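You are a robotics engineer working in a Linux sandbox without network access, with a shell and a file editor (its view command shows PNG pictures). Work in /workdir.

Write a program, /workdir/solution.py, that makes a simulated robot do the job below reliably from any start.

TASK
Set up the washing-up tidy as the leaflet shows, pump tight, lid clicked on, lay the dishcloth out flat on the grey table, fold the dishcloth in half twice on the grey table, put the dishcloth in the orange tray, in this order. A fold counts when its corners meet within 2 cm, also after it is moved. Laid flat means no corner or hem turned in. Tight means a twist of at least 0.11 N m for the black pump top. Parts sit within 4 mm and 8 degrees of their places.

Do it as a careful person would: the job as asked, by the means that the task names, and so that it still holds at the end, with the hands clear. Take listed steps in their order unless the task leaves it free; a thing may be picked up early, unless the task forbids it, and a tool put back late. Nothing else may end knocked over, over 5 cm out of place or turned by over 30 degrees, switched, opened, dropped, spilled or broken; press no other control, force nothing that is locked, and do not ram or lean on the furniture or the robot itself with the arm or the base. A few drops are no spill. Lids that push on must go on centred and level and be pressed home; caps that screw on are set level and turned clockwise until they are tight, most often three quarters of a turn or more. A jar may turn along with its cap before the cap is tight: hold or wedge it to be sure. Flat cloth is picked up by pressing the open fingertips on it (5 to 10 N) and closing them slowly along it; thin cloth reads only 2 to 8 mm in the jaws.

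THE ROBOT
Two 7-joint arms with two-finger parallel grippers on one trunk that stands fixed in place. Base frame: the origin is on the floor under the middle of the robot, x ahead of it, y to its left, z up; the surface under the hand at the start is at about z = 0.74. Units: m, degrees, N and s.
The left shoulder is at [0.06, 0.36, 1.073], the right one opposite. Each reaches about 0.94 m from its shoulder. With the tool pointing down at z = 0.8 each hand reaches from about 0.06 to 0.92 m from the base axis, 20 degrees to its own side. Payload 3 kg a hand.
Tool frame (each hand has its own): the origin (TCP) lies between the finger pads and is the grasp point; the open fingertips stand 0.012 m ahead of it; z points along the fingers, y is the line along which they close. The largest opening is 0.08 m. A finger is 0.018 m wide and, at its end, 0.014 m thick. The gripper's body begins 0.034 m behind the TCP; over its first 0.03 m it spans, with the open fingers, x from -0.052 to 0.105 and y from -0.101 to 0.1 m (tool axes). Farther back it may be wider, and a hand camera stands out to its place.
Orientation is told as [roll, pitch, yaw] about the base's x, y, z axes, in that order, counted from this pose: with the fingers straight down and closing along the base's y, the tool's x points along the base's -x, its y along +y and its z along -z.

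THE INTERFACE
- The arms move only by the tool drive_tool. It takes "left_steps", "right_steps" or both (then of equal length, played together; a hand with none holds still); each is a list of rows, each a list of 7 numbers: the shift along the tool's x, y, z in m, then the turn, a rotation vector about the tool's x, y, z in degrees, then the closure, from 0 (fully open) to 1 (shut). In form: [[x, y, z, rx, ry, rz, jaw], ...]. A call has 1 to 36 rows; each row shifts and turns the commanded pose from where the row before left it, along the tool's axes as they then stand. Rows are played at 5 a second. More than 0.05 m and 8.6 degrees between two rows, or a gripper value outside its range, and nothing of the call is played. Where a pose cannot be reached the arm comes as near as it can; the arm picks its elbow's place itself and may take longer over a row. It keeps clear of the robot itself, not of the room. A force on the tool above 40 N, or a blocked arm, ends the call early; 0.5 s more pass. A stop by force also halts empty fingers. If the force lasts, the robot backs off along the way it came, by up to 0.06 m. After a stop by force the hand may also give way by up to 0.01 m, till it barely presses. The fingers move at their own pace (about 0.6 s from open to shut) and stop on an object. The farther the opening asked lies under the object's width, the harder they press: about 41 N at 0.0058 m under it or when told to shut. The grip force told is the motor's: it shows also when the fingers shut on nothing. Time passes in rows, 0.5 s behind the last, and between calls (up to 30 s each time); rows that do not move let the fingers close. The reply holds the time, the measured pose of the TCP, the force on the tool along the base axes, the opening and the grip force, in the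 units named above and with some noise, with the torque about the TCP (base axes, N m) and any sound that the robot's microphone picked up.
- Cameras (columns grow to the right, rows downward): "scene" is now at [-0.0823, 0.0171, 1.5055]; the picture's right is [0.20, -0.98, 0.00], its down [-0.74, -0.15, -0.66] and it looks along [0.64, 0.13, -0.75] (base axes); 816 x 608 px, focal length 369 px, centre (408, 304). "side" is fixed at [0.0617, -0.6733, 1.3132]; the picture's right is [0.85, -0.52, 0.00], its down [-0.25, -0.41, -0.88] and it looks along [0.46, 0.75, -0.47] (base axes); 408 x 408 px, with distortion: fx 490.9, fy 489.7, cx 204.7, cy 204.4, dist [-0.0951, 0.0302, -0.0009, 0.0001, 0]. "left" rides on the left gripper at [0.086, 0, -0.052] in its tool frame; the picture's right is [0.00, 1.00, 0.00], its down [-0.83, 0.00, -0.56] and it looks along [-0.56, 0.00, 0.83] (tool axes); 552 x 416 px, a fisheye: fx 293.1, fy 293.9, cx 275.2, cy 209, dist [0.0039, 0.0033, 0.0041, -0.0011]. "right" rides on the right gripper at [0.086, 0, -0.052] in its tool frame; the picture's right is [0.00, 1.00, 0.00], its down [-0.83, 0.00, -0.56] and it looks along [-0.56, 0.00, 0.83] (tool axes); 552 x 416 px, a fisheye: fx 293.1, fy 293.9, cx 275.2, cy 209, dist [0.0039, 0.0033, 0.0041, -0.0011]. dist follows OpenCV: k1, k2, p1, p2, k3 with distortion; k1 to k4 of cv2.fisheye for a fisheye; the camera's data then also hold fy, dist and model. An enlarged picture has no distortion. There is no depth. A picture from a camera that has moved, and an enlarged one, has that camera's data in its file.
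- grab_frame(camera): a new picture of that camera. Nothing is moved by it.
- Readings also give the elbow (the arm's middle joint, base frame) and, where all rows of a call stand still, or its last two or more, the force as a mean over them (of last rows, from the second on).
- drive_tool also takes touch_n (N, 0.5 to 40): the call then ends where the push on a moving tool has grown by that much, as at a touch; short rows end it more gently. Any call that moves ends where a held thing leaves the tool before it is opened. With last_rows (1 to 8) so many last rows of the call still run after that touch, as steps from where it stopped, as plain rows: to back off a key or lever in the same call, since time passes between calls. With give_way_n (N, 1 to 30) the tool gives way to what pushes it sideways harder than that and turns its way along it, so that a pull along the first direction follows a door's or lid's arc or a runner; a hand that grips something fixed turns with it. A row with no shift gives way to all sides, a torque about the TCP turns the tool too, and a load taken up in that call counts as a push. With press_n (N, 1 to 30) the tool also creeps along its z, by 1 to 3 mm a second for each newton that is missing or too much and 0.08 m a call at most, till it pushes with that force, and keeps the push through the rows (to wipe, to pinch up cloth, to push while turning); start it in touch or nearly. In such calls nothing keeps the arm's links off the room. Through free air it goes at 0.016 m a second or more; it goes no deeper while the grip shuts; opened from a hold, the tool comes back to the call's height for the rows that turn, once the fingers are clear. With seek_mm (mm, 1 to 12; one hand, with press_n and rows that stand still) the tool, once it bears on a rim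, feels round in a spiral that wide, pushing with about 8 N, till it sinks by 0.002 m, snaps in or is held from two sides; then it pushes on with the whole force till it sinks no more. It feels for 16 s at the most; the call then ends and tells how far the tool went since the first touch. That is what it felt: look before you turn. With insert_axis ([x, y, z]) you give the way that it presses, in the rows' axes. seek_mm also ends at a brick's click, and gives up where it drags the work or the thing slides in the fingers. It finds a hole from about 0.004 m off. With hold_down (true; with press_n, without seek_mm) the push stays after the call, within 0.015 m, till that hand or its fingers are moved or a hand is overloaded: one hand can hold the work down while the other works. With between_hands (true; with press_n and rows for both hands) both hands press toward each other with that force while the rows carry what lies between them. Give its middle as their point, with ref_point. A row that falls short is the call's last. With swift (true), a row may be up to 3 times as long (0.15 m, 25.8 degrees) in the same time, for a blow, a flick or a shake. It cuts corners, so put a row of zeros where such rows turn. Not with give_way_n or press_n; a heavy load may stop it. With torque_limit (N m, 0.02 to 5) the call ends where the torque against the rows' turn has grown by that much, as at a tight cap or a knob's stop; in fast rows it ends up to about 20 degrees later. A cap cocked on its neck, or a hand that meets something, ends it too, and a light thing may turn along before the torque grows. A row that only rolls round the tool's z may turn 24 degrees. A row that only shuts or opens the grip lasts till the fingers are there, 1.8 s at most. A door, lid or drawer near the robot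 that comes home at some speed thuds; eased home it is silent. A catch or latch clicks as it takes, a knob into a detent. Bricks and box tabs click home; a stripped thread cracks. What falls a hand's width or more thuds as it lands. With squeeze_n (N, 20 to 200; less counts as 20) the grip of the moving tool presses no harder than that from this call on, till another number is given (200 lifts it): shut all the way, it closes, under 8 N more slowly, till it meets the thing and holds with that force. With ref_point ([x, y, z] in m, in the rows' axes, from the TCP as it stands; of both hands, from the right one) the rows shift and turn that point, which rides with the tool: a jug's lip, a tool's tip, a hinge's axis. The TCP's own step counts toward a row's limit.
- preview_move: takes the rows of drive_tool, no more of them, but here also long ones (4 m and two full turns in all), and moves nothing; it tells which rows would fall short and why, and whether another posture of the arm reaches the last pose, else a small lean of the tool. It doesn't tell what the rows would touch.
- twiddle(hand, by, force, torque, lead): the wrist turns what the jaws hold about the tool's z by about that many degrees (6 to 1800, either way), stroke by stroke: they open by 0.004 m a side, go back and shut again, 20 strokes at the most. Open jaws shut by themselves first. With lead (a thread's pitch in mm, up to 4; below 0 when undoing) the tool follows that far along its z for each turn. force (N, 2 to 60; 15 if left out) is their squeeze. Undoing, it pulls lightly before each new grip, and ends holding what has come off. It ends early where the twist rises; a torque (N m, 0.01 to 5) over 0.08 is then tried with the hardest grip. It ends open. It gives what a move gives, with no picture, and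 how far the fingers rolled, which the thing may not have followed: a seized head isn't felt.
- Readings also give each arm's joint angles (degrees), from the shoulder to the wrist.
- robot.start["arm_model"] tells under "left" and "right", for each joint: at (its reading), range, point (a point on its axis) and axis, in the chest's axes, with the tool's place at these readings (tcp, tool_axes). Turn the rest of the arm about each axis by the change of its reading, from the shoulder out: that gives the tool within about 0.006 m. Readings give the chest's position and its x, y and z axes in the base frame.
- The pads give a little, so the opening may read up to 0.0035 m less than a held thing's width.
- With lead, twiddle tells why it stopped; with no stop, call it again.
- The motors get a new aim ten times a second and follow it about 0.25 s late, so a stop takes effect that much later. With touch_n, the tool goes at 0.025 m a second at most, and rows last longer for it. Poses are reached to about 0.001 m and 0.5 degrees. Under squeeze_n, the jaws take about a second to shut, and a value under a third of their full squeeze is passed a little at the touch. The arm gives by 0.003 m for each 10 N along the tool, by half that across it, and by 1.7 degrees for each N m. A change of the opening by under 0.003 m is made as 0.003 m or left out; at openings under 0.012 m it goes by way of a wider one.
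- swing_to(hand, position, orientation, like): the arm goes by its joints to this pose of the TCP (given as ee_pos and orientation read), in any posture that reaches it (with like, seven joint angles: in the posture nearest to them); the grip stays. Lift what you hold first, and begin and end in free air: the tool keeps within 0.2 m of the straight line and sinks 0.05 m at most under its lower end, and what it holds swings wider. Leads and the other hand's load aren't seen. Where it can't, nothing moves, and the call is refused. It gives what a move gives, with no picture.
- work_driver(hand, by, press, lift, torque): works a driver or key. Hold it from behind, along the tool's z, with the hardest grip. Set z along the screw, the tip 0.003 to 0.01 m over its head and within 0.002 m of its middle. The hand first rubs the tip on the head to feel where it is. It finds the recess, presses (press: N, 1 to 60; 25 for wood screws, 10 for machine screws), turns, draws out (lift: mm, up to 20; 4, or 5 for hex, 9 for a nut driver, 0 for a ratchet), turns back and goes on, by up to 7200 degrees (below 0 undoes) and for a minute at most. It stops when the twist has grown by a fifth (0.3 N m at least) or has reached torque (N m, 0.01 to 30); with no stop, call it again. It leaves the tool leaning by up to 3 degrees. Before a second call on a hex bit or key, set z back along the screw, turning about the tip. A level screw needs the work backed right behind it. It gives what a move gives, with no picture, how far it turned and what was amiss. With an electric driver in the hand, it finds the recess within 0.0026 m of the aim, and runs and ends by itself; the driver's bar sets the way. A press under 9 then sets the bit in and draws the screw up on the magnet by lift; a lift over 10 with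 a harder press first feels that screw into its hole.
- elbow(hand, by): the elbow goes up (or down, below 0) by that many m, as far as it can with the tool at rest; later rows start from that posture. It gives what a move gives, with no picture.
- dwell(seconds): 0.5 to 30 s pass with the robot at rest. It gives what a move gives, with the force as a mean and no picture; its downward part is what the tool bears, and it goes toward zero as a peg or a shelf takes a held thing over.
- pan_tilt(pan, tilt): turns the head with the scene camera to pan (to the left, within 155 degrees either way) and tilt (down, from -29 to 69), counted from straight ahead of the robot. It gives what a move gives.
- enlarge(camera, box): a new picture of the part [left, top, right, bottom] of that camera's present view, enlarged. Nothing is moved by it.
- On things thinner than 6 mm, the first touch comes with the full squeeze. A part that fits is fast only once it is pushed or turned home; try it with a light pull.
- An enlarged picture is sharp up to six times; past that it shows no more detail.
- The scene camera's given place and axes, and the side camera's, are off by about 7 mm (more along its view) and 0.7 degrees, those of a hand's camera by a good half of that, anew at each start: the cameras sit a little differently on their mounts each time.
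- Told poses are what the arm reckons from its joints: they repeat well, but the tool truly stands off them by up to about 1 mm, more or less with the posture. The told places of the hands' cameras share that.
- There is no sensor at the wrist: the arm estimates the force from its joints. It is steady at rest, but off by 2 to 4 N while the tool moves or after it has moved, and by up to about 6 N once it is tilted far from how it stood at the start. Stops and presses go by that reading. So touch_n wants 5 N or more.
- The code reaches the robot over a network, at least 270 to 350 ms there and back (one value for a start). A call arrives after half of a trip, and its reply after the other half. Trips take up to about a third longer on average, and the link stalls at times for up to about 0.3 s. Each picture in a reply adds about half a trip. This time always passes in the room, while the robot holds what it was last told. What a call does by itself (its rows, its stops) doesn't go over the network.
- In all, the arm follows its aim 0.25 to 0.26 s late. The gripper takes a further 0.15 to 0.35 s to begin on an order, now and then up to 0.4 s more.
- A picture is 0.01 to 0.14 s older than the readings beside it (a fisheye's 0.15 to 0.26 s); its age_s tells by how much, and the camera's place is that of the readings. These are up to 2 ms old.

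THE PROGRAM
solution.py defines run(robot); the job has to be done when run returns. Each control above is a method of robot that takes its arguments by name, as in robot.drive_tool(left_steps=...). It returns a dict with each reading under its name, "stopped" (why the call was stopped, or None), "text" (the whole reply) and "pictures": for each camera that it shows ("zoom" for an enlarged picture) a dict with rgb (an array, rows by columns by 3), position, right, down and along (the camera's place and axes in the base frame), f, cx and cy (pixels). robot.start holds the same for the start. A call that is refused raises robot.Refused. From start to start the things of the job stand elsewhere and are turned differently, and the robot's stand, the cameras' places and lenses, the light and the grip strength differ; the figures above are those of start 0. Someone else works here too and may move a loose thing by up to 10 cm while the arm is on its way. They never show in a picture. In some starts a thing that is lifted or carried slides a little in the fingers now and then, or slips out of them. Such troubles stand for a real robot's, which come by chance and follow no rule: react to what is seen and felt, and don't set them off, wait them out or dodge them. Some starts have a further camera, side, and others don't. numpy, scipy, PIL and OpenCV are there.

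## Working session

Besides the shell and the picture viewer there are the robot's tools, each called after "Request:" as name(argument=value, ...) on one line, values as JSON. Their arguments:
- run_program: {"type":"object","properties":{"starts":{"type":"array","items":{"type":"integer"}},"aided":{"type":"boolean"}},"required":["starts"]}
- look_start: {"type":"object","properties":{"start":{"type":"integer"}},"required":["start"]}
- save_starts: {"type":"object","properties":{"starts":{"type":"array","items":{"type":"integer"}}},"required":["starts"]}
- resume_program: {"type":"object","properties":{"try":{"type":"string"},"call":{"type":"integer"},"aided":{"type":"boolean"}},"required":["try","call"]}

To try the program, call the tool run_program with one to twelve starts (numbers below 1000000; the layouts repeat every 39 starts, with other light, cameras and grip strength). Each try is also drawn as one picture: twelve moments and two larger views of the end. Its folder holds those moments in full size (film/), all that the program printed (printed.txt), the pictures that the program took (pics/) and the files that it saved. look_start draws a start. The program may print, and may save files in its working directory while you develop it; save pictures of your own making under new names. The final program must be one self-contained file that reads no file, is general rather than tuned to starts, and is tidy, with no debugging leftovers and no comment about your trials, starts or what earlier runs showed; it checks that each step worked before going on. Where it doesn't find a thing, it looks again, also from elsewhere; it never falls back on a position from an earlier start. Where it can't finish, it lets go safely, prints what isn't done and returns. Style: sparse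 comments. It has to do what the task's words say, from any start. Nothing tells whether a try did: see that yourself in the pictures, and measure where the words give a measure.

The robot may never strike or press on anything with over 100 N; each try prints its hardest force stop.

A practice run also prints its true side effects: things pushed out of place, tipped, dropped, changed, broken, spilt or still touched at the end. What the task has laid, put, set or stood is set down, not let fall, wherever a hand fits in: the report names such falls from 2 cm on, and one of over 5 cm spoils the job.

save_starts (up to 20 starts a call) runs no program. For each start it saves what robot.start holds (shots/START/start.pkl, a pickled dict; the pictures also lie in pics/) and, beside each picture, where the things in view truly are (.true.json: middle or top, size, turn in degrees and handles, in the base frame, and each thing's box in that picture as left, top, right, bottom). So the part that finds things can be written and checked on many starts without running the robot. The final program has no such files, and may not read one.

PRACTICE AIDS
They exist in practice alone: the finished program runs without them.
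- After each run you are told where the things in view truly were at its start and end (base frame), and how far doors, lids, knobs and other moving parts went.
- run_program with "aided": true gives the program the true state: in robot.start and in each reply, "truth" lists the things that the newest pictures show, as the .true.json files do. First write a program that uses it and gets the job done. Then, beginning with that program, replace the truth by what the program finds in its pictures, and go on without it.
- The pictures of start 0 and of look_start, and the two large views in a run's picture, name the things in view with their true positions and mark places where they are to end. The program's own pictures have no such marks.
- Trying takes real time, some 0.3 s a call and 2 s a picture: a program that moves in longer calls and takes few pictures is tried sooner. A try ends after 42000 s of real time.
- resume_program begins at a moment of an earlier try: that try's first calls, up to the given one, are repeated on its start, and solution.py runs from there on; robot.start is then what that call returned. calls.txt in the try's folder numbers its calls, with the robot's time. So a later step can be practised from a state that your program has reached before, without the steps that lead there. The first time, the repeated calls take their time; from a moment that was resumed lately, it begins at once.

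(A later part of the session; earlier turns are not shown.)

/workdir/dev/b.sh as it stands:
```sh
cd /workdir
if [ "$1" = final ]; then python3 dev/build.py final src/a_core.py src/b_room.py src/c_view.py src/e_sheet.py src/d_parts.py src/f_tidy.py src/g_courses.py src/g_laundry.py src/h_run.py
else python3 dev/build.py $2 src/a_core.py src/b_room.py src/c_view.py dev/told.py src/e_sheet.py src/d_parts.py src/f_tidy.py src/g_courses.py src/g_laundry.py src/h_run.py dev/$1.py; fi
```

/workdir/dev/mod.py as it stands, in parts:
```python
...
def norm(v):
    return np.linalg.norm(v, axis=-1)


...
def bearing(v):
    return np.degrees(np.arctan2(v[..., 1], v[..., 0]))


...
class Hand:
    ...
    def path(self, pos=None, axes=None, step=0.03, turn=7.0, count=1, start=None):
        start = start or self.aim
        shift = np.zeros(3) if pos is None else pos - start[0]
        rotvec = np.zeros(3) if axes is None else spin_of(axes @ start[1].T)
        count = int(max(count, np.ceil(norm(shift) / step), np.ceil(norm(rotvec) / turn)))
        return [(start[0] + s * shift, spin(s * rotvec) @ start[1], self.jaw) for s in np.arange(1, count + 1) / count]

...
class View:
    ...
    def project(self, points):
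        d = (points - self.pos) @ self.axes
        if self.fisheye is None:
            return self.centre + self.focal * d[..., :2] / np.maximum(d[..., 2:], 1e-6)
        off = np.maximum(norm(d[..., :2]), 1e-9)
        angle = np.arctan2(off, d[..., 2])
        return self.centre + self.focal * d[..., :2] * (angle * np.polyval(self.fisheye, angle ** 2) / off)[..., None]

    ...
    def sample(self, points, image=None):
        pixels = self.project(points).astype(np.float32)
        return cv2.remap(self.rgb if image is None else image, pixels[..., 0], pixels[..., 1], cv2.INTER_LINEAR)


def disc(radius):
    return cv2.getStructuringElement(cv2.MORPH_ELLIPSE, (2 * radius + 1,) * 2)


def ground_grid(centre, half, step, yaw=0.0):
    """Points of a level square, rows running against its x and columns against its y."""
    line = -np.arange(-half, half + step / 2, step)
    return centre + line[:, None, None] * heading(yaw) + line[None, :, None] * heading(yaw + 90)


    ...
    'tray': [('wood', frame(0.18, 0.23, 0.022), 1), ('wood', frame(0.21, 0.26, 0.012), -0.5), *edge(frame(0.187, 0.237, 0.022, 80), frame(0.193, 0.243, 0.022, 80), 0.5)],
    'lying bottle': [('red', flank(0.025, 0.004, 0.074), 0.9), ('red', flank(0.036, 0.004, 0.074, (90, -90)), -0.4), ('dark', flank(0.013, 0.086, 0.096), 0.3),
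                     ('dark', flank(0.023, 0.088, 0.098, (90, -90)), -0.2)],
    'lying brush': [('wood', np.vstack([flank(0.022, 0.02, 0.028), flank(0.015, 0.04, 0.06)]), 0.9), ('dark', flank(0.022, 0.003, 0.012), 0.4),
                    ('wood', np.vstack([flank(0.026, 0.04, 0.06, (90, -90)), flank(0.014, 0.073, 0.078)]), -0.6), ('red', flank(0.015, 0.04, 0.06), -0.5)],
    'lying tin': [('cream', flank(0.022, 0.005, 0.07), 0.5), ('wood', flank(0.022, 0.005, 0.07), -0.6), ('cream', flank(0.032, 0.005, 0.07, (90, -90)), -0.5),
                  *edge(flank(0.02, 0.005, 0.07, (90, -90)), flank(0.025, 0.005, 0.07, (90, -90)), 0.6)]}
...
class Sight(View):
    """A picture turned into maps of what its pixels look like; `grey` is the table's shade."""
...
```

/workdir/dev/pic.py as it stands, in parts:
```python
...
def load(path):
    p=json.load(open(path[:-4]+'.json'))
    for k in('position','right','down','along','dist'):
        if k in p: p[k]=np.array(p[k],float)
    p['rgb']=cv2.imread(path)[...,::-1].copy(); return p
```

Request:
run_program(starts=[156,157,158,159,161,162,163,164,166,167,168,170], aided=true)

```text
start 156: the program ran to its end; ended at 169 s after 85 calls; force stops 0; side effects: none; picture: runs/032_start156/film.png
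truly, at the start (base frame, m): tidy base middle [0.737, 0.398, 0.751], turned 91.0 degrees; brown soap bottle middle [0.527, 0.503, 0.789], turned 24.0 degrees; brush dish middle [0.478, 0.295, 0.754], turned 95.0 degrees; steel tin middle [0.61, 0.525, 0.777], turned -11.0 degrees; round pot brush middle [0.485, 0.383, 0.772], turned 107.0 degrees; black pump top middle [0.606, 0.327, 0.754], turned -64.0 degrees; wooden tin lid middle [0.639, 0.242, 0.748], turned -25.0 degrees; dishcloth middle [0.654, 0.066, 0.756], its own corners [[0.624, 0.073, 0.741], [0.607, 0.003, 0.748], [0.685, -0.021, 0.741], [0.691, 0.191, 0.741]], 28% lying open; grey table top [0.748, 0.14, 0.74], turned -90.0 degrees; tray top [0.556, -0.181, 0.744], turned -96.0 degrees; pump block middle [0.589, 0.421, 0.768], turned -72.0 degrees; orange tray middle [0.556, -0.181, 0.751], turned -96.0 degrees
truly, at the end (base frame, m): tidy base middle [0.737, 0.398, 0.751], turned 91.0 degrees; brown soap bottle middle [0.616, 0.476, 0.765], turned 49.0 degrees; brush dish middle [0.478, 0.295, 0.754], turned 95.0 degrees; steel tin middle [0.508, 0.515, 0.762], turned 127.0 degrees; round pot brush middle [0.461, 0.394, 0.763], turned -119.0 degrees; black pump top middle [0.606, 0.327, 0.754], turned -64.0 degrees; wooden tin lid middle [0.639, 0.242, 0.748], turned -25.0 degrees; dishcloth middle [0.654, 0.066, 0.756], its own corners [[0.624, 0.073, 0.741], [0.607, 0.003, 0.748], [0.685, -0.021, 0.741], [0.691, 0.191, 0.741]], 28% lying open; grey table top [0.748, 0.14, 0.74], turned -90.0 degrees; tray top [0.556, -0.181, 0.744], turned -96.0 degrees; pump block middle [0.59, 0.42, 0.768], turned -73.0 degrees

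start 157: the program ran to its end; ended at 187 s after 85 calls; force stops 0; side effects: none; picture: runs/032_start157/film.png
truly, at the start (base frame, m): tidy base middle [0.639, 0.334, 0.751], turned -78.0 degrees; brown soap bottle middle [0.508, 0.442, 0.789], turned -70.0 degrees; brush dish middle [0.359, 0.332, 0.754], turned -24.0 degrees; steel tin middle [0.583, 0.498, 0.777], turned -160.0 degrees; round pot brush middle [0.335, 0.472, 0.772], turned 103.0 degrees; black pump top middle [0.469, 0.185, 0.754], turned 125.0 degrees; wooden tin lid middle [0.37, 0.124, 0.748], turned 59.0 degrees; dishcloth middle [0.548, 0.036, 0.758], its own corners [[0.511, 0.053, 0.741], [0.495, -0.03, 0.761], [0.538, -0.049, 0.741], [0.661, 0.138, 0.741]], 30% lying open; grey table top [0.648, 0.09, 0.74], turned -90.0 degrees; tray top [0.573, -0.156, 0.744], turned -101.0 degrees; pump block middle [0.507, 0.358, 0.768], turned -121.0 degrees; orange tray middle [0.573, -0.156, 0.751], turned -101.0 degrees
truly, at the end (base frame, m): tidy base middle [0.639, 0.334, 0.751], turned -78.0 degrees; brown soap bottle middle [0.473, 0.423, 0.765], turned -20.0 degrees; brush dish middle [0.359, 0.332, 0.754], turned -24.0 degrees; steel tin middle [0.579, 0.475, 0.762], turned -43.0 degrees; round pot brush middle [0.387, 0.428, 0.763], turned 9.0 degrees; black pump top middle [0.469, 0.185, 0.754], turned 125.0 degrees; wooden tin lid middle [0.37, 0.124, 0.748], turned 59.0 degrees; dishcloth middle [0.548, 0.036, 0.758], its own corners [[0.511, 0.053, 0.741], [0.495, -0.03, 0.761], [0.538, -0.049, 0.741], [0.661, 0.138, 0.741]], 30% lying open; grey table top [0.648, 0.09, 0.74], turned -90.0 degrees; tray top [0.573, -0.156, 0.744], turned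 -101.0 degrees; pump block middle [0.507, 0.358, 0.768], turned -121.0 degrees; drip stand insert middle [0.774, -0.635, 0.937], turned -90.0 degrees; drip stand middle [0.779, -0.635, 0.926], turned -90.0 degrees

start 158: the program ran to its end; ended at 173 s after 86 calls; force stops 0; side effects: none; picture: runs/032_start158/film.png
truly, at the start (base frame, m): tidy base middle [0.664, 0.339, 0.751], turned -96.0 degrees; brown soap bottle middle [0.444, 0.458, 0.789], turned 160.0 degrees; brush dish middle [0.369, 0.359, 0.754], turned -142.0 degrees; steel tin middle [0.556, 0.473, 0.777], turned -24.0 degrees; round pot brush middle [0.386, 0.166, 0.772], turned -106.0 degrees; black pump top middle [0.487, 0.263, 0.754], turned -42.0 degrees; wooden tin lid middle [0.338, 0.253, 0.748], turned -122.0 degrees; dishcloth middle [0.565, 0.037, 0.757], its own corners [[0.536, 0.033, 0.741], [0.512, -0.031, 0.762], [0.579, -0.066, 0.741], [0.676, 0.149, 0.741]], 35% lying open; grey table top [0.648, 0.09, 0.74], turned -90.0 degrees; tray top [0.625, -0.177, 0.744], turned -104.0 degrees; pump block middle [0.536, 0.373, 0.768], turned -77.0 degrees; orange tray middle [0.625, -0.177, 0.751], turned -104.0 degrees; tidy leaflet middle [0.871, 0.286, 0.873], turned -86.0 degrees
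truly, at the end (base frame, m): tidy base middle [0.664, 0.339, 0.751], turned -96.0 degrees; brown soap bottle middle [0.485, 0.38, 0.765], turned -2.0 degrees; brush dish middle [0.369, 0.359, 0.754], turned -142.0 degrees; steel tin middle [0.582, 0.462, 0.762], turned -128.0 degrees; round pot brush middle [0.433, 0.191, 0.763], turned -66.0 degrees; black pump top middle [0.487, 0.263, 0.754], turned -42.0 degrees; wooden tin lid middle [0.338, 0.253, 0.748], turned -122.0 degrees; dishcloth middle [0.565, 0.037, 0.757], its own corners [[0.536, 0.033, 0.741], [0.512, -0.031, 0.762], [0.579, -0.066, 0.741], [0.676, 0.149, 0.741]], 35% lying open; grey table top [0.648, 0.09, 0.74], turned -90.0 degrees; tray top [0.625, -0.177, 0.744], turned -104.0 degrees; pump block middle [0.539, 0.372, 0.768], turned -79.0 degrees; drip stand insert middle [0.774, -0.635, 0.937], turned -90.0 degrees; drip stand middle [0.779, -0.635, 0.926], turned -90.0 degrees

start 159: the program ran to its end; ended at 217 s after 105 calls; force stops 0; side effects: none; picture: runs/032_start159/film.png
truly, at the start (base frame, m): tidy base middle [0.598, 0.44, 0.751], turned -4.0 degrees; brown soap bottle middle [0.401, 0.389, 0.789], turned -25.0 degrees; brush dish middle [0.36, 0.129, 0.754], turned 49.0 degrees; steel tin middle [0.612, 0.201, 0.777], turned -81.0 degrees; round pot brush middle [0.424, 0.495, 0.772], turned -159.0 degrees; black pump top middle [0.602, 0.292, 0.754], turned -131.0 degrees; wooden tin lid middle [0.448, 0.202, 0.748], turned 20.0 degrees; dishcloth middle [0.54, 0.022, 0.759], its own corners [[0.514, 0.025, 0.741], [0.48, -0.049, 0.75], [0.543, -0.064, 0.743], [0.619, 0.145, 0.741]], 29% lying open; grey table top [0.648, 0.09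, 0.74], turned -90.0 degrees; tray top [0.506, -0.174, 0.744], turned -80.0 degrees; pump block middle [0.511, 0.35, 0.768], turned -91.0 degrees; orange tray middle [0.506, -0.174, 0.751], turned -80.0 degrees; tidy leaflet middle [0.84, 0.24, 0.873], turned -90.0 degrees
truly, at the end (base frame, m): tidy base middle [0.598, 0.44, 0.751], turned -4.0 degrees; brown soap bottle middle [0.408, 0.358, 0.765], turned -173.0 degrees; brush dish middle [0.36, 0.129, 0.754], turned 49.0 degrees; steel tin middle [0.587, 0.217, 0.762], turned -135.0 degrees; round pot brush middle [0.42, 0.493, 0.772], turned -160.0 degrees; black pump top middle [0.602, 0.292, 0.754], turned -131.0 degrees; wooden tin lid middle [0.448, 0.202, 0.748], turned 20.0 degrees; dishcloth middle [0.54, 0.022, 0.759], its own corners [[0.514, 0.025, 0.741], [0.48, -0.049, 0.75], [0.543, -0.064, 0.743], [0.619, 0.145, 0.741]], 29% lying open; grey table top [0.648, 0.09, 0.74], turned -90.0 degrees; tray top [0.506, -0.174, 0.744], turned -80.0 degrees; pump block middle [0.511, 0.35, 0.768], turned -91.0 degrees; tidy leaflet middle [0.84, 0.24, 0.873], turned -90.0 degrees; drip stand insert middle [0.774, -0.635, 0.937], turned -90.0 degrees; drip stand middle [0.779, -0.635, 0.926], turned -90.0 degrees

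start 161: the program ran to its end; ended at 174 s after 87 calls; force stops 0; side effects: none; picture: runs/032_start161/film.png
truly, at the start (base frame, m): tidy base middle [0.697, 0.333, 0.751], turned 71.0 degrees; brown soap bottle middle [0.64, 0.515, 0.789], turned -145.0 degrees; brush dish middle [0.395, 0.522, 0.754], turned 77.0 degrees; steel tin middle [0.413, 0.235, 0.777], turned -12.0 degrees; round pot brush middle [0.429, 0.337, 0.772], turned 83.0 degrees; black pump top middle [0.511, 0.507, 0.754], turned 51.0 degrees; wooden tin lid middle [0.572, 0.243, 0.748], turned 114.0 degrees; dishcloth middle [0.655, 0.064, 0.758], its own corners [[0.624, 0.071, 0.741], [0.581, 0.01, 0.746], [0.639, -0.007, 0.75], [0.664, 0.117, 0.759]], 25% lying open; grey table top [0.698, 0.14, 0.74], turned -90.0 degrees; tray top [0.642, -0.128, 0.744], turned -72.0 degrees; pump block middle [0.552, 0.363, 0.768], turned -121.0 degrees; orange tray middle [0.642, -0.128, 0.751], turned -72.0 degrees
truly, at the end (base frame, m): tidy base middle [0.697, 0.333, 0.751], turned 71.0 degrees; brown soap bottle middle [0.598, 0.476, 0.765], turned -147.0 degrees; brush dish middle [0.395, 0.522, 0.754], turned 77.0 degrees; steel tin middle [0.472, 0.217, 0.762], turned -67.0 degrees; round pot brush middle [0.442, 0.424, 0.763], turned -22.0 degrees; black pump top middle [0.511, 0.507, 0.754], turned 51.0 degrees; wooden tin lid middle [0.572, 0.243, 0.748], turned 114.0 degrees; dishcloth middle [0.655, 0.064, 0.758], its own corners [[0.624, 0.071, 0.741], [0.581, 0.01, 0.746], [0.639, -0.007, 0.75], [0.664, 0.117, 0.759]], 25% lying open; grey table top [0.698, 0.14, 0.74], turned -90.0 degrees; tray top [0.642, -0.128, 0.744], turned -72.0 degrees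; pump block middle [0.552, 0.363, 0.768], turned -121.0 degrees; tidy leaflet middle [0.91, 0.287, 0.873], turned -90.0 degrees; orange tray middle [0.642, -0.128, 0.751], turned -72.0 degrees

start 162: the program ran to its end; ended at 187 s after 91 calls; force stops 0; side effects: none; picture: runs/032_start162/film.png
truly, at the start (base frame, m): tidy base middle [0.712, 0.293, 0.751], turned 89.0 degrees; brown soap bottle middle [0.718, 0.522, 0.789], turned 74.0 degrees; brush dish middle [0.611, 0.445, 0.754], turned 25.0 degrees; steel tin middle [0.447, 0.201, 0.777], turned -145.0 degrees; round pot brush middle [0.613, 0.196, 0.772], turned -21.0 degrees; black pump top middle [0.418, 0.46, 0.754], turned 96.0 degrees; wooden tin lid middle [0.605, 0.279, 0.748], turned -152.0 degrees; dishcloth middle [0.592, 0.031, 0.759], its own corners [[0.576, 0.046, 0.741], [0.542, -0.019, 0.768], [0.567, -0.038, 0.808], [0.712, 0.112, 0.745]], 21% lying open; grey table top [0.698, 0.09, 0.74], turned -90.0 degrees; tray top [0.551, -0.172, 0.744], turned -82.0 degrees; orange tray middle [0.551, -0.172, 0.751], turned -82.0 degrees; pump block middle [0.527, 0.359, 0.768], turned -111.0 degrees
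truly, at the end (base frame, m): tidy base middle [0.712, 0.293, 0.751], turned 89.0 degrees; brown soap bottle middle [0.682, 0.478, 0.765], turned 14.0 degrees; brush dish middle [0.611, 0.445, 0.754], turned 25.0 degrees; steel tin middle [0.477, 0.236, 0.762], turned -154.0 degrees; round pot brush middle [0.628, 0.218, 0.763], turned 173.0 degrees; black pump top middle [0.418, 0.46, 0.754], turned 96.0 degrees; wooden tin lid middle [0.605, 0.279, 0.748], turned -152.0 degrees; dishcloth middle [0.592, 0.031, 0.759], its own corners [[0.576, 0.046, 0.741], [0.542, -0.019, 0.768], [0.567, -0.038, 0.808], [0.712, 0.112, 0.745]], 21% lying open; grey table top [0.698, 0.09, 0.74], turned -90.0 degrees; tray top [0.551, -0.172, 0.744], turned -82.0 degrees; pump block middle [0.527, 0.359, 0.768], turned -111.0 degrees; tidy leaflet middle [0.906, 0.176, 0.873], turned -94.0 degrees

start 163: the program ran to its end; ended at 190 s after 95 calls; force stops 0; side effects: none; picture: runs/032_start163/film.png
truly, at the start (base frame, m): tidy base middle [0.7, 0.364, 0.751], turned -75.0 degrees; brown soap bottle middle [0.577, 0.483, 0.789], turned 6.0 degrees; brush dish middle [0.472, 0.481, 0.754], turned -88.0 degrees; steel tin middle [0.418, 0.559, 0.777], turned -31.0 degrees; round pot brush middle [0.426, 0.353, 0.772], turned -134.0 degrees; black pump top middle [0.541, 0.243, 0.754], turned -145.0 degrees; wooden tin lid middle [0.389, 0.453, 0.748], turned -166.0 degrees; dishcloth middle [0.634, 0.075, 0.758], its own corners [[0.61, 0.084, 0.741], [0.593, 0.035, 0.759], [0.62, -0.007, 0.748], [0.717, 0.128, 0.741]], 26% lying open; grey table top [0.698, 0.14, 0.74], turned -90.0 degrees; tray top [0.586, -0.132, 0.744], turned -70.0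 degrees; pump block middle [0.507, 0.406, 0.768], turned -107.0 degrees; orange tray middle [0.586, -0.132, 0.751], turned -70.0 degrees
truly, at the end (base frame, m): tidy base middle [0.7, 0.364, 0.751], turned -75.0 degrees; brown soap bottle middle [0.579, 0.448, 0.765], turned 22.0 degrees; brush dish middle [0.472, 0.481, 0.754], turned -88.0 degrees; steel tin middle [0.471, 0.326, 0.762], turned -137.0 degrees; round pot brush middle [0.408, 0.283, 0.763], turned 152.0 degrees; black pump top middle [0.541, 0.243, 0.754], turned -145.0 degrees; wooden tin lid middle [0.389, 0.453, 0.748], turned -166.0 degrees; dishcloth middle [0.634, 0.075, 0.758], its own corners [[0.61, 0.084, 0.741], [0.593, 0.035, 0.759], [0.62, -0.007, 0.748], [0.717, 0.128, 0.741]], 26% lying open; grey table top [0.698, 0.14, 0.74], turned -90.0 degrees; tray top [0.586, -0.132, 0.744], turned -70.0 degrees; pump block middle [0.507, 0.406, 0.768], turned -107.0 degrees; tidy leaflet middle [0.933, 0.344, 0.873], turned -88.0 degrees

start 164: the program ran to its end; ended at 190 s after 99 calls; force stops 0; side effects: none; picture: runs/032_start164/film.png
truly, at the start (base frame, m): tidy base middle [0.582, 0.363, 0.751], turned -89.0 degrees; brown soap bottle middle [0.399, 0.317, 0.789], turned -4.0 degrees; brush dish middle [0.425, 0.515, 0.754], turned 67.0 degrees; steel tin middle [0.49, 0.336, 0.777], turned -170.0 degrees; round pot brush middle [0.52, 0.562, 0.772], turned -44.0 degrees; black pump top middle [0.376, 0.184, 0.754], turned -11.0 degrees; wooden tin lid middle [0.335, 0.511, 0.748], turned -103.0 degrees; dishcloth middle [0.504, 0.096, 0.755], its own corners [[0.478, 0.106, 0.741], [0.466, -0.003, 0.741], [0.48, 0.009, 0.744], [0.603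, 0.208, 0.741]], 27% lying open; grey table top [0.598, 0.14, 0.74], turned -90.0 degrees; tray top [0.434, -0.174, 0.744], turned -92.0 degrees; pump block middle [0.481, 0.427, 0.768], turned -70.0 degrees; orange tray middle [0.434, -0.174, 0.751], turned -92.0 degrees
truly, at the end (base frame, m): tidy base middle [0.582, 0.363, 0.751], turned -89.0 degrees; brown soap bottle middle [0.424, 0.27, 0.765], turned 30.0 degrees; brush dish middle [0.425, 0.515, 0.754], turned 67.0 degrees; steel tin middle [0.437, 0.367, 0.762], turned 34.0 degrees; round pot brush middle [0.517, 0.496, 0.763], turned -171.0 degrees; black pump top middle [0.376, 0.184, 0.754], turned -11.0 degrees; wooden tin lid middle [0.335, 0.511, 0.748], turned -103.0 degrees; dishcloth middle [0.504, 0.096, 0.755], its own corners [[0.478, 0.106, 0.741], [0.466, -0.003, 0.741], [0.48, 0.009, 0.744], [0.603, 0.208, 0.741]], 27% lying open; grey table top [0.598, 0.14, 0.74], turned -90.0 degrees; tray top [0.434, -0.174, 0.744], turned -92.0 degrees; pump block middle [0.481, 0.427, 0.768], turned -70.0 degrees; drip stand insert middle [0.724, -0.585, 0.937], turned -90.0 degrees; tidy leaflet middle [0.803, 0.337, 0.873], turned -86.0 degrees; drip stand middle [0.729, -0.585, 0.926], turned -90.0 degrees

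start 166: the program ran to its end; ended at 179 s after 88 calls; force stops 0; side effects: none; picture: runs/032_start166/film.png
truly, at the start (base frame, m): tidy base middle [0.68, 0.413, 0.751], turned -90.0 degrees; brown soap bottle middle [0.567, 0.46, 0.789], turned 0.0 degrees; brush dish middle [0.511, 0.246, 0.754], turned -95.0 degrees; steel tin middle [0.5, 0.352, 0.777], turned -94.0 degrees; round pot brush middle [0.474, 0.457, 0.772], turned -112.0 degrees; black pump top middle [0.57, 0.336, 0.791], turned -66.0 degrees; wooden tin lid middle [0.333, 0.266, 0.748], turned -1.0 degrees; dishcloth middle [0.57, 0.122, 0.756], its own corners [[0.524, 0.119, 0.741], [0.516, 0.036, 0.773], [0.576, 0.04, 0.741], [0.58, 0.194, 0.751]], 30% lying open; grey table top [0.648, 0.14, 0.74], turned -90.0 degrees; tray top [0.569, -0.138, 0.744], turned -90.0 degrees; orange tray middle [0.569, -0.138, 0.751], turned -90.0 degrees; pump block middle [0.578, 0.339, 0.768], turned -66.0 degrees
truly, at the end (base frame, m): tidy base middle [0.68, 0.413, 0.751], turned -90.0 degrees; brown soap bottle middle [0.55, 0.431, 0.765], turned 88.0 degrees; brush dish middle [0.511, 0.246, 0.754], turned -95.0 degrees; steel tin middle [0.471, 0.302, 0.762], turned 167.0 degrees; round pot brush middle [0.381, 0.337, 0.763], turned 153.0 degrees; black pump top middle [0.57, 0.336, 0.791], turned -66.0 degrees; wooden tin lid middle [0.333, 0.266, 0.748], turned -1.0 degrees; dishcloth middle [0.57, 0.122, 0.756], its own corners [[0.524, 0.119, 0.741], [0.516, 0.036, 0.773], [0.576, 0.04, 0.741], [0.58, 0.194, 0.751]], 30% lying open; grey table top [0.648, 0.14, 0.74], turned -90.0 degrees; tray top [0.569, -0.138, 0.744], turned -90.0 degrees; pump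 block middle [0.578, 0.339, 0.768], turned -66.0 degrees; drip stand insert middle [0.774, -0.585, 0.937], turned -90.0 degrees; drip stand middle [0.779, -0.585, 0.926], turned -90.0 degrees; tidy leaflet middle [0.876, 0.314, 0.873], turned -95.0 degrees

start 167: the program ran to its end; ended at 179 s after 87 calls; force stops 0; side effects: none; picture: runs/032_start167/film.png
truly, at the start (base frame, m): tidy base middle [0.609, 0.369, 0.751], turned -91.0 degrees; brown soap bottle middle [0.507, 0.394, 0.789], turned -85.0 degrees; brush dish middle [0.416, 0.358, 0.754], turned -128.0 degrees; steel tin middle [0.421, 0.494, 0.777], turned 167.0 degrees; round pot brush middle [0.406, 0.275, 0.772], turned -96.0 degrees; black pump top middle [0.715, 0.353, 0.754], turned -38.0 degrees; wooden tin lid middle [0.334, 0.202, 0.748], turned -119.0 degrees; dishcloth middle [0.558, 0.041, 0.758], its own corners [[0.535, 0.049, 0.741], [0.5, 0.018, 0.761], [0.539, -0.049, 0.741], [0.661, 0.136, 0.741]], 29% lying open; grey table top [0.648, 0.09, 0.74], turned -90.0 degrees; tray top [0.512, -0.226, 0.744], turned -94.0 degrees; orange tray middle [0.512, -0.226, 0.751], turned -94.0 degrees; pump block middle [0.523, 0.269, 0.768], turned -87.0 degrees; tidy leaflet middle [0.871, 0.299, 0.873], turned -90.0 degrees
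truly, at the end (base frame, m): tidy base middle [0.609, 0.369, 0.751], turned -91.0 degrees; brown soap bottle middle [0.457, 0.322, 0.765], turned 140.0 degrees; brush dish middle [0.411, 0.361, 0.754], turned -130.0 degrees; steel tin middle [0.447, 0.475, 0.762], turned -8.0 degrees; round pot brush middle [0.391, 0.25, 0.762], turned -44.0 degrees; black pump top middle [0.715, 0.353, 0.754], turned -38.0 degrees; wooden tin lid middle [0.334, 0.202, 0.748], turned -119.0 degrees; dishcloth middle [0.558, 0.041, 0.758], its own corners [[0.535, 0.049, 0.741], [0.5, 0.018, 0.761], [0.539, -0.049, 0.741], [0.661, 0.136, 0.741]], 29% lying open; grey table top [0.648, 0.09, 0.74], turned -90.0 degrees; tray top [0.512, -0.226, 0.744], turned -94.0 degrees; pump block middle [0.523, 0.269, 0.768], turned -87.0 degrees; drip stand insert middle [0.774, -0.635, 0.937], turned -90.0 degrees; drip stand middle [0.779, -0.635, 0.926], turned -90.0 degrees

start 168: the program ran to its end; ended at 175 s after 85 calls; force stops 0; side effects: none; picture: runs/032_start168/film.png
truly, at the start (base frame, m): tidy base middle [0.853, 0.324, 0.751], turned -102.0 degrees; brown soap bottle middle [0.731, 0.196, 0.789], turned -6.0 degrees; brush dish middle [0.604, 0.437, 0.754], turned -142.0 degrees; steel tin middle [0.695, 0.278, 0.777], turned 84.0 degrees; round pot brush middle [0.512, 0.339, 0.772], turned 118.0 degrees; black pump top middle [0.479, 0.454, 0.754], turned 133.0 degrees; wooden tin lid middle [0.7, 0.418, 0.748], turned 18.0 degrees; dishcloth middle [0.739, 0.025, 0.761], its own corners [[0.711, 0.038, 0.741], [0.708, -0.05, 0.765], [0.737, -0.059, 0.76], [0.767, 0.116, 0.745]], 20% lying open; grey table top [0.798, 0.09, 0.74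], turned -90.0 degrees; tray top [0.66, -0.208, 0.744], turned -94.0 degrees; pump block middle [0.561, 0.242, 0.768], turned -108.0 degrees; orange tray middle [0.66, -0.208, 0.751], turned -94.0 degrees
truly, at the end (base frame, m): tidy base middle [0.853, 0.324, 0.751], turned -102.0 degrees; brown soap bottle middle [0.706, 0.201, 0.765], turned -178.0 degrees; brush dish middle [0.604, 0.437, 0.754], turned -142.0 degrees; steel tin middle [0.624, 0.294, 0.762], turned 38.0 degrees; round pot brush middle [0.484, 0.351, 0.763], turned -92.0 degrees; black pump top middle [0.479, 0.454, 0.754], turned 133.0 degrees; wooden tin lid middle [0.7, 0.418, 0.748], turned 18.0 degrees; dishcloth middle [0.739, 0.025, 0.761], its own corners [[0.711, 0.038, 0.741], [0.708, -0.05, 0.765], [0.737, -0.059, 0.76], [0.767, 0.116, 0.745]], 20% lying open; grey table top [0.798, 0.09, 0.74], turned -90.0 degrees; tray top [0.66, -0.208, 0.744], turned -94.0 degrees; pump block middle [0.561, 0.242, 0.768], turned -108.0 degrees; tidy leaflet middle [1.04, 0.264, 0.873], turned -89.0 degrees

start 170: the program ran to its end; ended at 180 s after 94 calls; force stops 0; side effects: none; picture: runs/032_start170/film.png
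truly, at the start (base frame, m): tidy base middle [0.768, 0.286, 0.751], turned -75.0 degrees; brown soap bottle middle [0.517, 0.309, 0.789], turned 78.0 degrees; brush dish middle [0.696, 0.468, 0.754], turned 162.0 degrees; steel tin middle [0.546, 0.475, 0.777], turned 169.0 degrees; round pot brush middle [0.468, 0.216, 0.772], turned 176.0 degrees; black pump top middle [0.475, 0.383, 0.754], turned -86.0 degrees; wooden tin lid middle [0.635, 0.195, 0.748], turned 19.0 degrees; dishcloth middle [0.649, -0.004, 0.758], its own corners [[0.617, 0.012, 0.741], [0.582, -0.039, 0.753], [0.631, -0.091, 0.762], [0.767, 0.088, 0.741]], 29% lying open; grey table top [0.748, 0.09, 0.74], turned -90.0 degrees; tray top [0.542, -0.192, 0.744], turned -81.0 degrees; orange tray middle [0.542, -0.192, 0.751], turned -81.0 degrees; pump block middle [0.633, 0.278, 0.768], turned -68.0 degrees
truly, at the end (base frame, m): tidy base middle [0.768, 0.286, 0.751], turned -75.0 degrees; brown soap bottle middle [0.531, 0.274, 0.765], turned 29.0 degrees; brush dish middle [0.696, 0.468, 0.754], turned 162.0 degrees; steel tin middle [0.55, 0.488, 0.762], turned 45.0 degrees; round pot brush middle [0.452, 0.184, 0.763], turned 125.0 degrees; black pump top middle [0.475, 0.383, 0.754], turned -86.0 degrees; wooden tin lid middle [0.635, 0.195, 0.748], turned 19.0 degrees; dishcloth middle [0.649, -0.004, 0.758], its own corners [[0.617, 0.012, 0.741], [0.582, -0.039, 0.753], [0.631, -0.091, 0.762], [0.767, 0.088, 0.741]], 29% lying open; grey table top [0.748, 0.09, 0.74], turned -90.0 degrees; tray top [0.542, -0.192, 0.744], turned -81.0 degrees; pump block middle [0.633, 0.278, 0.768], turned -68.0 degrees
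```

```bash
cd /workdir; sh dev/b.sh r_mix mod; cat > dev/ks.py <<'E'
"""Kept sights."""
import sys; sys.path.insert(0,'/workdir/dev')
import pickle, glob, numpy as np, cv2, mod
from mod import *
def kept(d):
    out=[]
    with open(d+'/sights.pkl','rb') as f:
        while True:
            try: out.append(pickle.load(f))
            except EOFError: break
    m=out[-1]['mount']
    for k in out: k['mount']=m; k['dir']=d
    return out
def sight(k):
    p=dict(k['picture']); p['rgb']=cv2.imdecode(p['rgb'],1)
    return Sight(p,k['holder'],k['mount'],k['grey'])
def crop(s,p,half=60,size=240):
    u,v=s.project(p); M=np.float32([[size/2/half,0,size/2-u*size/2/half],[0,size/2/half,size/2-v*size/2/half]])
    return cv2.warpAffine(np.clip(s.rgb[...,::-1]*1.2,0,255).astype(np.uint8),M,(size,size),flags=cv2.INTER_CUBIC), (lambda q:(s.project(q)@M[:,:2].T+M[:,2]))
def tile(ims,cols,out):
    ims=ims+[np.zeros_like(ims[0])]*(-len(ims)%cols)
    cv2.imwrite(out,np.vstack([np.hstack(ims[i:i+cols]) for i in range(0,len(ims),cols)]))
DIRS=sorted(glob.glob('/workdir/runs/032_start*'))
E
cd dev; cat > z2.py <<'E'
from ks import *
ims=[]
for d in DIRS[:4]:
    K=kept(d)
    for tag,i in (('upright brush',0),('pick brush',0),('lying brush',0),('lying brush',2),('lying bottle',0),('lying tin',0)):
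        k=[k for k in K if k['tag'].startswith(tag)]
        if len(k)<=i: ims.append(np.zeros((240,240,3),np.uint8)); continue
        k=k[i]; s=sight(k); c=np.array(k['truth'][tag.split()[1]]['centre']); im,_=crop(s,c,0.065*s.focal[0]/norm(c-s.pos)); cv2.putText(im,k['tag'],(2,14),0,.5,(0,255,255)); ims.append(im)
tile(ims,6,'/tmp/s.png')
E
python3 z2.py; grep -hE "TROUBLE|TOPPLED|no view" ../runs/032_*/log.txt | sort | uniq -c | sort -rn | head -5
```

```text
      2 TROUBLE there is no free way for the left arm
      2 TOPPLED tin toward 312
      1 no view there is no free way for the left arm
      1 TROUBLE the grip on the tin has missed
      1 TROUBLE the brush has slipped
```

View /tmp/s.png

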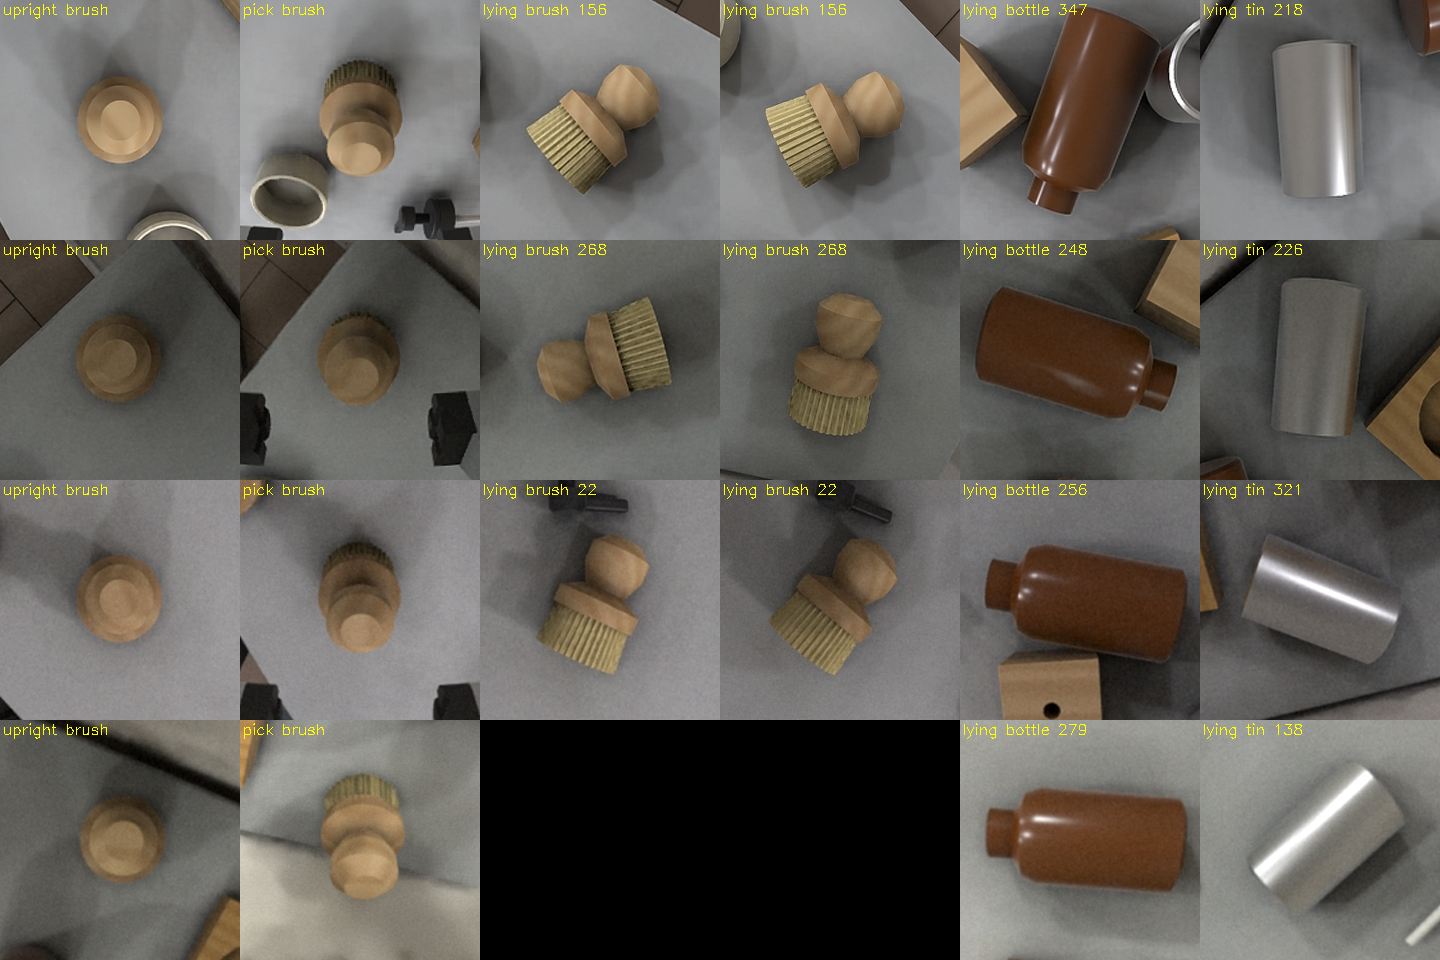

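```bash
cd /workdir/dev; cat > z3.py <<'E'
from ks import *
ims=[]
for d,name,h in ((DIRS[0],'brush',.0235),(DIRS[2],'brush',.0235),(DIRS[2],'bottle',.025),(DIRS[3],'bottle',.025)):
    k=[k for k in kept(d) if k['tag'].startswith('lying '+name)][2]; s=sight(k); c=np.array(k['truth'][name]['centre'])
    g=ground_grid(c,0.06,0.0004); m=(s.sample(g,s.maps['wood' if name=='brush' else 'red'])>0.5).astype(np.uint8)
    n,l=cv2.connectedComponents(cv2.morphologyEx(m,cv2.MORPH_CLOSE,disc(3))); P=g[l==l[150,150]]; P=P-P.mean(0); w,v=np.linalg.eigh(P.T@P); a=v[:,2]
    if ((P@a)**3).mean()<0: a=-a
    g=ground_grid(c,0.06,0.00017,bearing(a)); im=np.clip(s.sample(g)[...,::-1]*1.3,0,255).astype(np.uint8).copy()
    for mm in range(-60,61,10):
        p=int(353+mm/0.17); col=(0,255,255) if mm==0 else (255,200,0)
        im[p:p+1,::3]=col; im[::3,p:p+1]=col
    print(name,(s.pos-c).round(3),round(bearing(a)),k['truth'][name])
    ims.append(im)
tile(ims,2,'/tmp/s.png')
E
python3 z3.py
```

```text
brush [0.001 0.001 0.176] 158 {'name': 'round pot brush', 'centre': [0.461, 0.394, 0.763], 'size': [0.047, 0.047, 0.064], 'yaw': -119.0, 'tilt': 92, 'foot_top_z': [0.733, 0.792]}
brush [0.    0.001 0.181] 23 {'name': 'round pot brush', 'centre': [0.433, 0.191, 0.763], 'size': [0.047, 0.047, 0.064], 'yaw': -66.0, 'tilt': 92, 'foot_top_z': [0.728, 0.797]}
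bottle [-0.     0.001  0.179] -92 {'name': 'brown soap bottle', 'centre': [0.485, 0.38, 0.765], 'size': [0.05, 0.05, 0.098], 'yaw': -2.0, 'tilt': 90, 'foot_top_z': [0.732, 0.799]}
bottle [0.    0.002 0.169] -83 {'name': 'brown soap bottle', 'centre': [0.408, 0.358, 0.765], 'size': [0.05, 0.05, 0.098], 'yaw': -173.0, 'tilt': 90, 'foot_top_z': [0.731, 0.799]}
```

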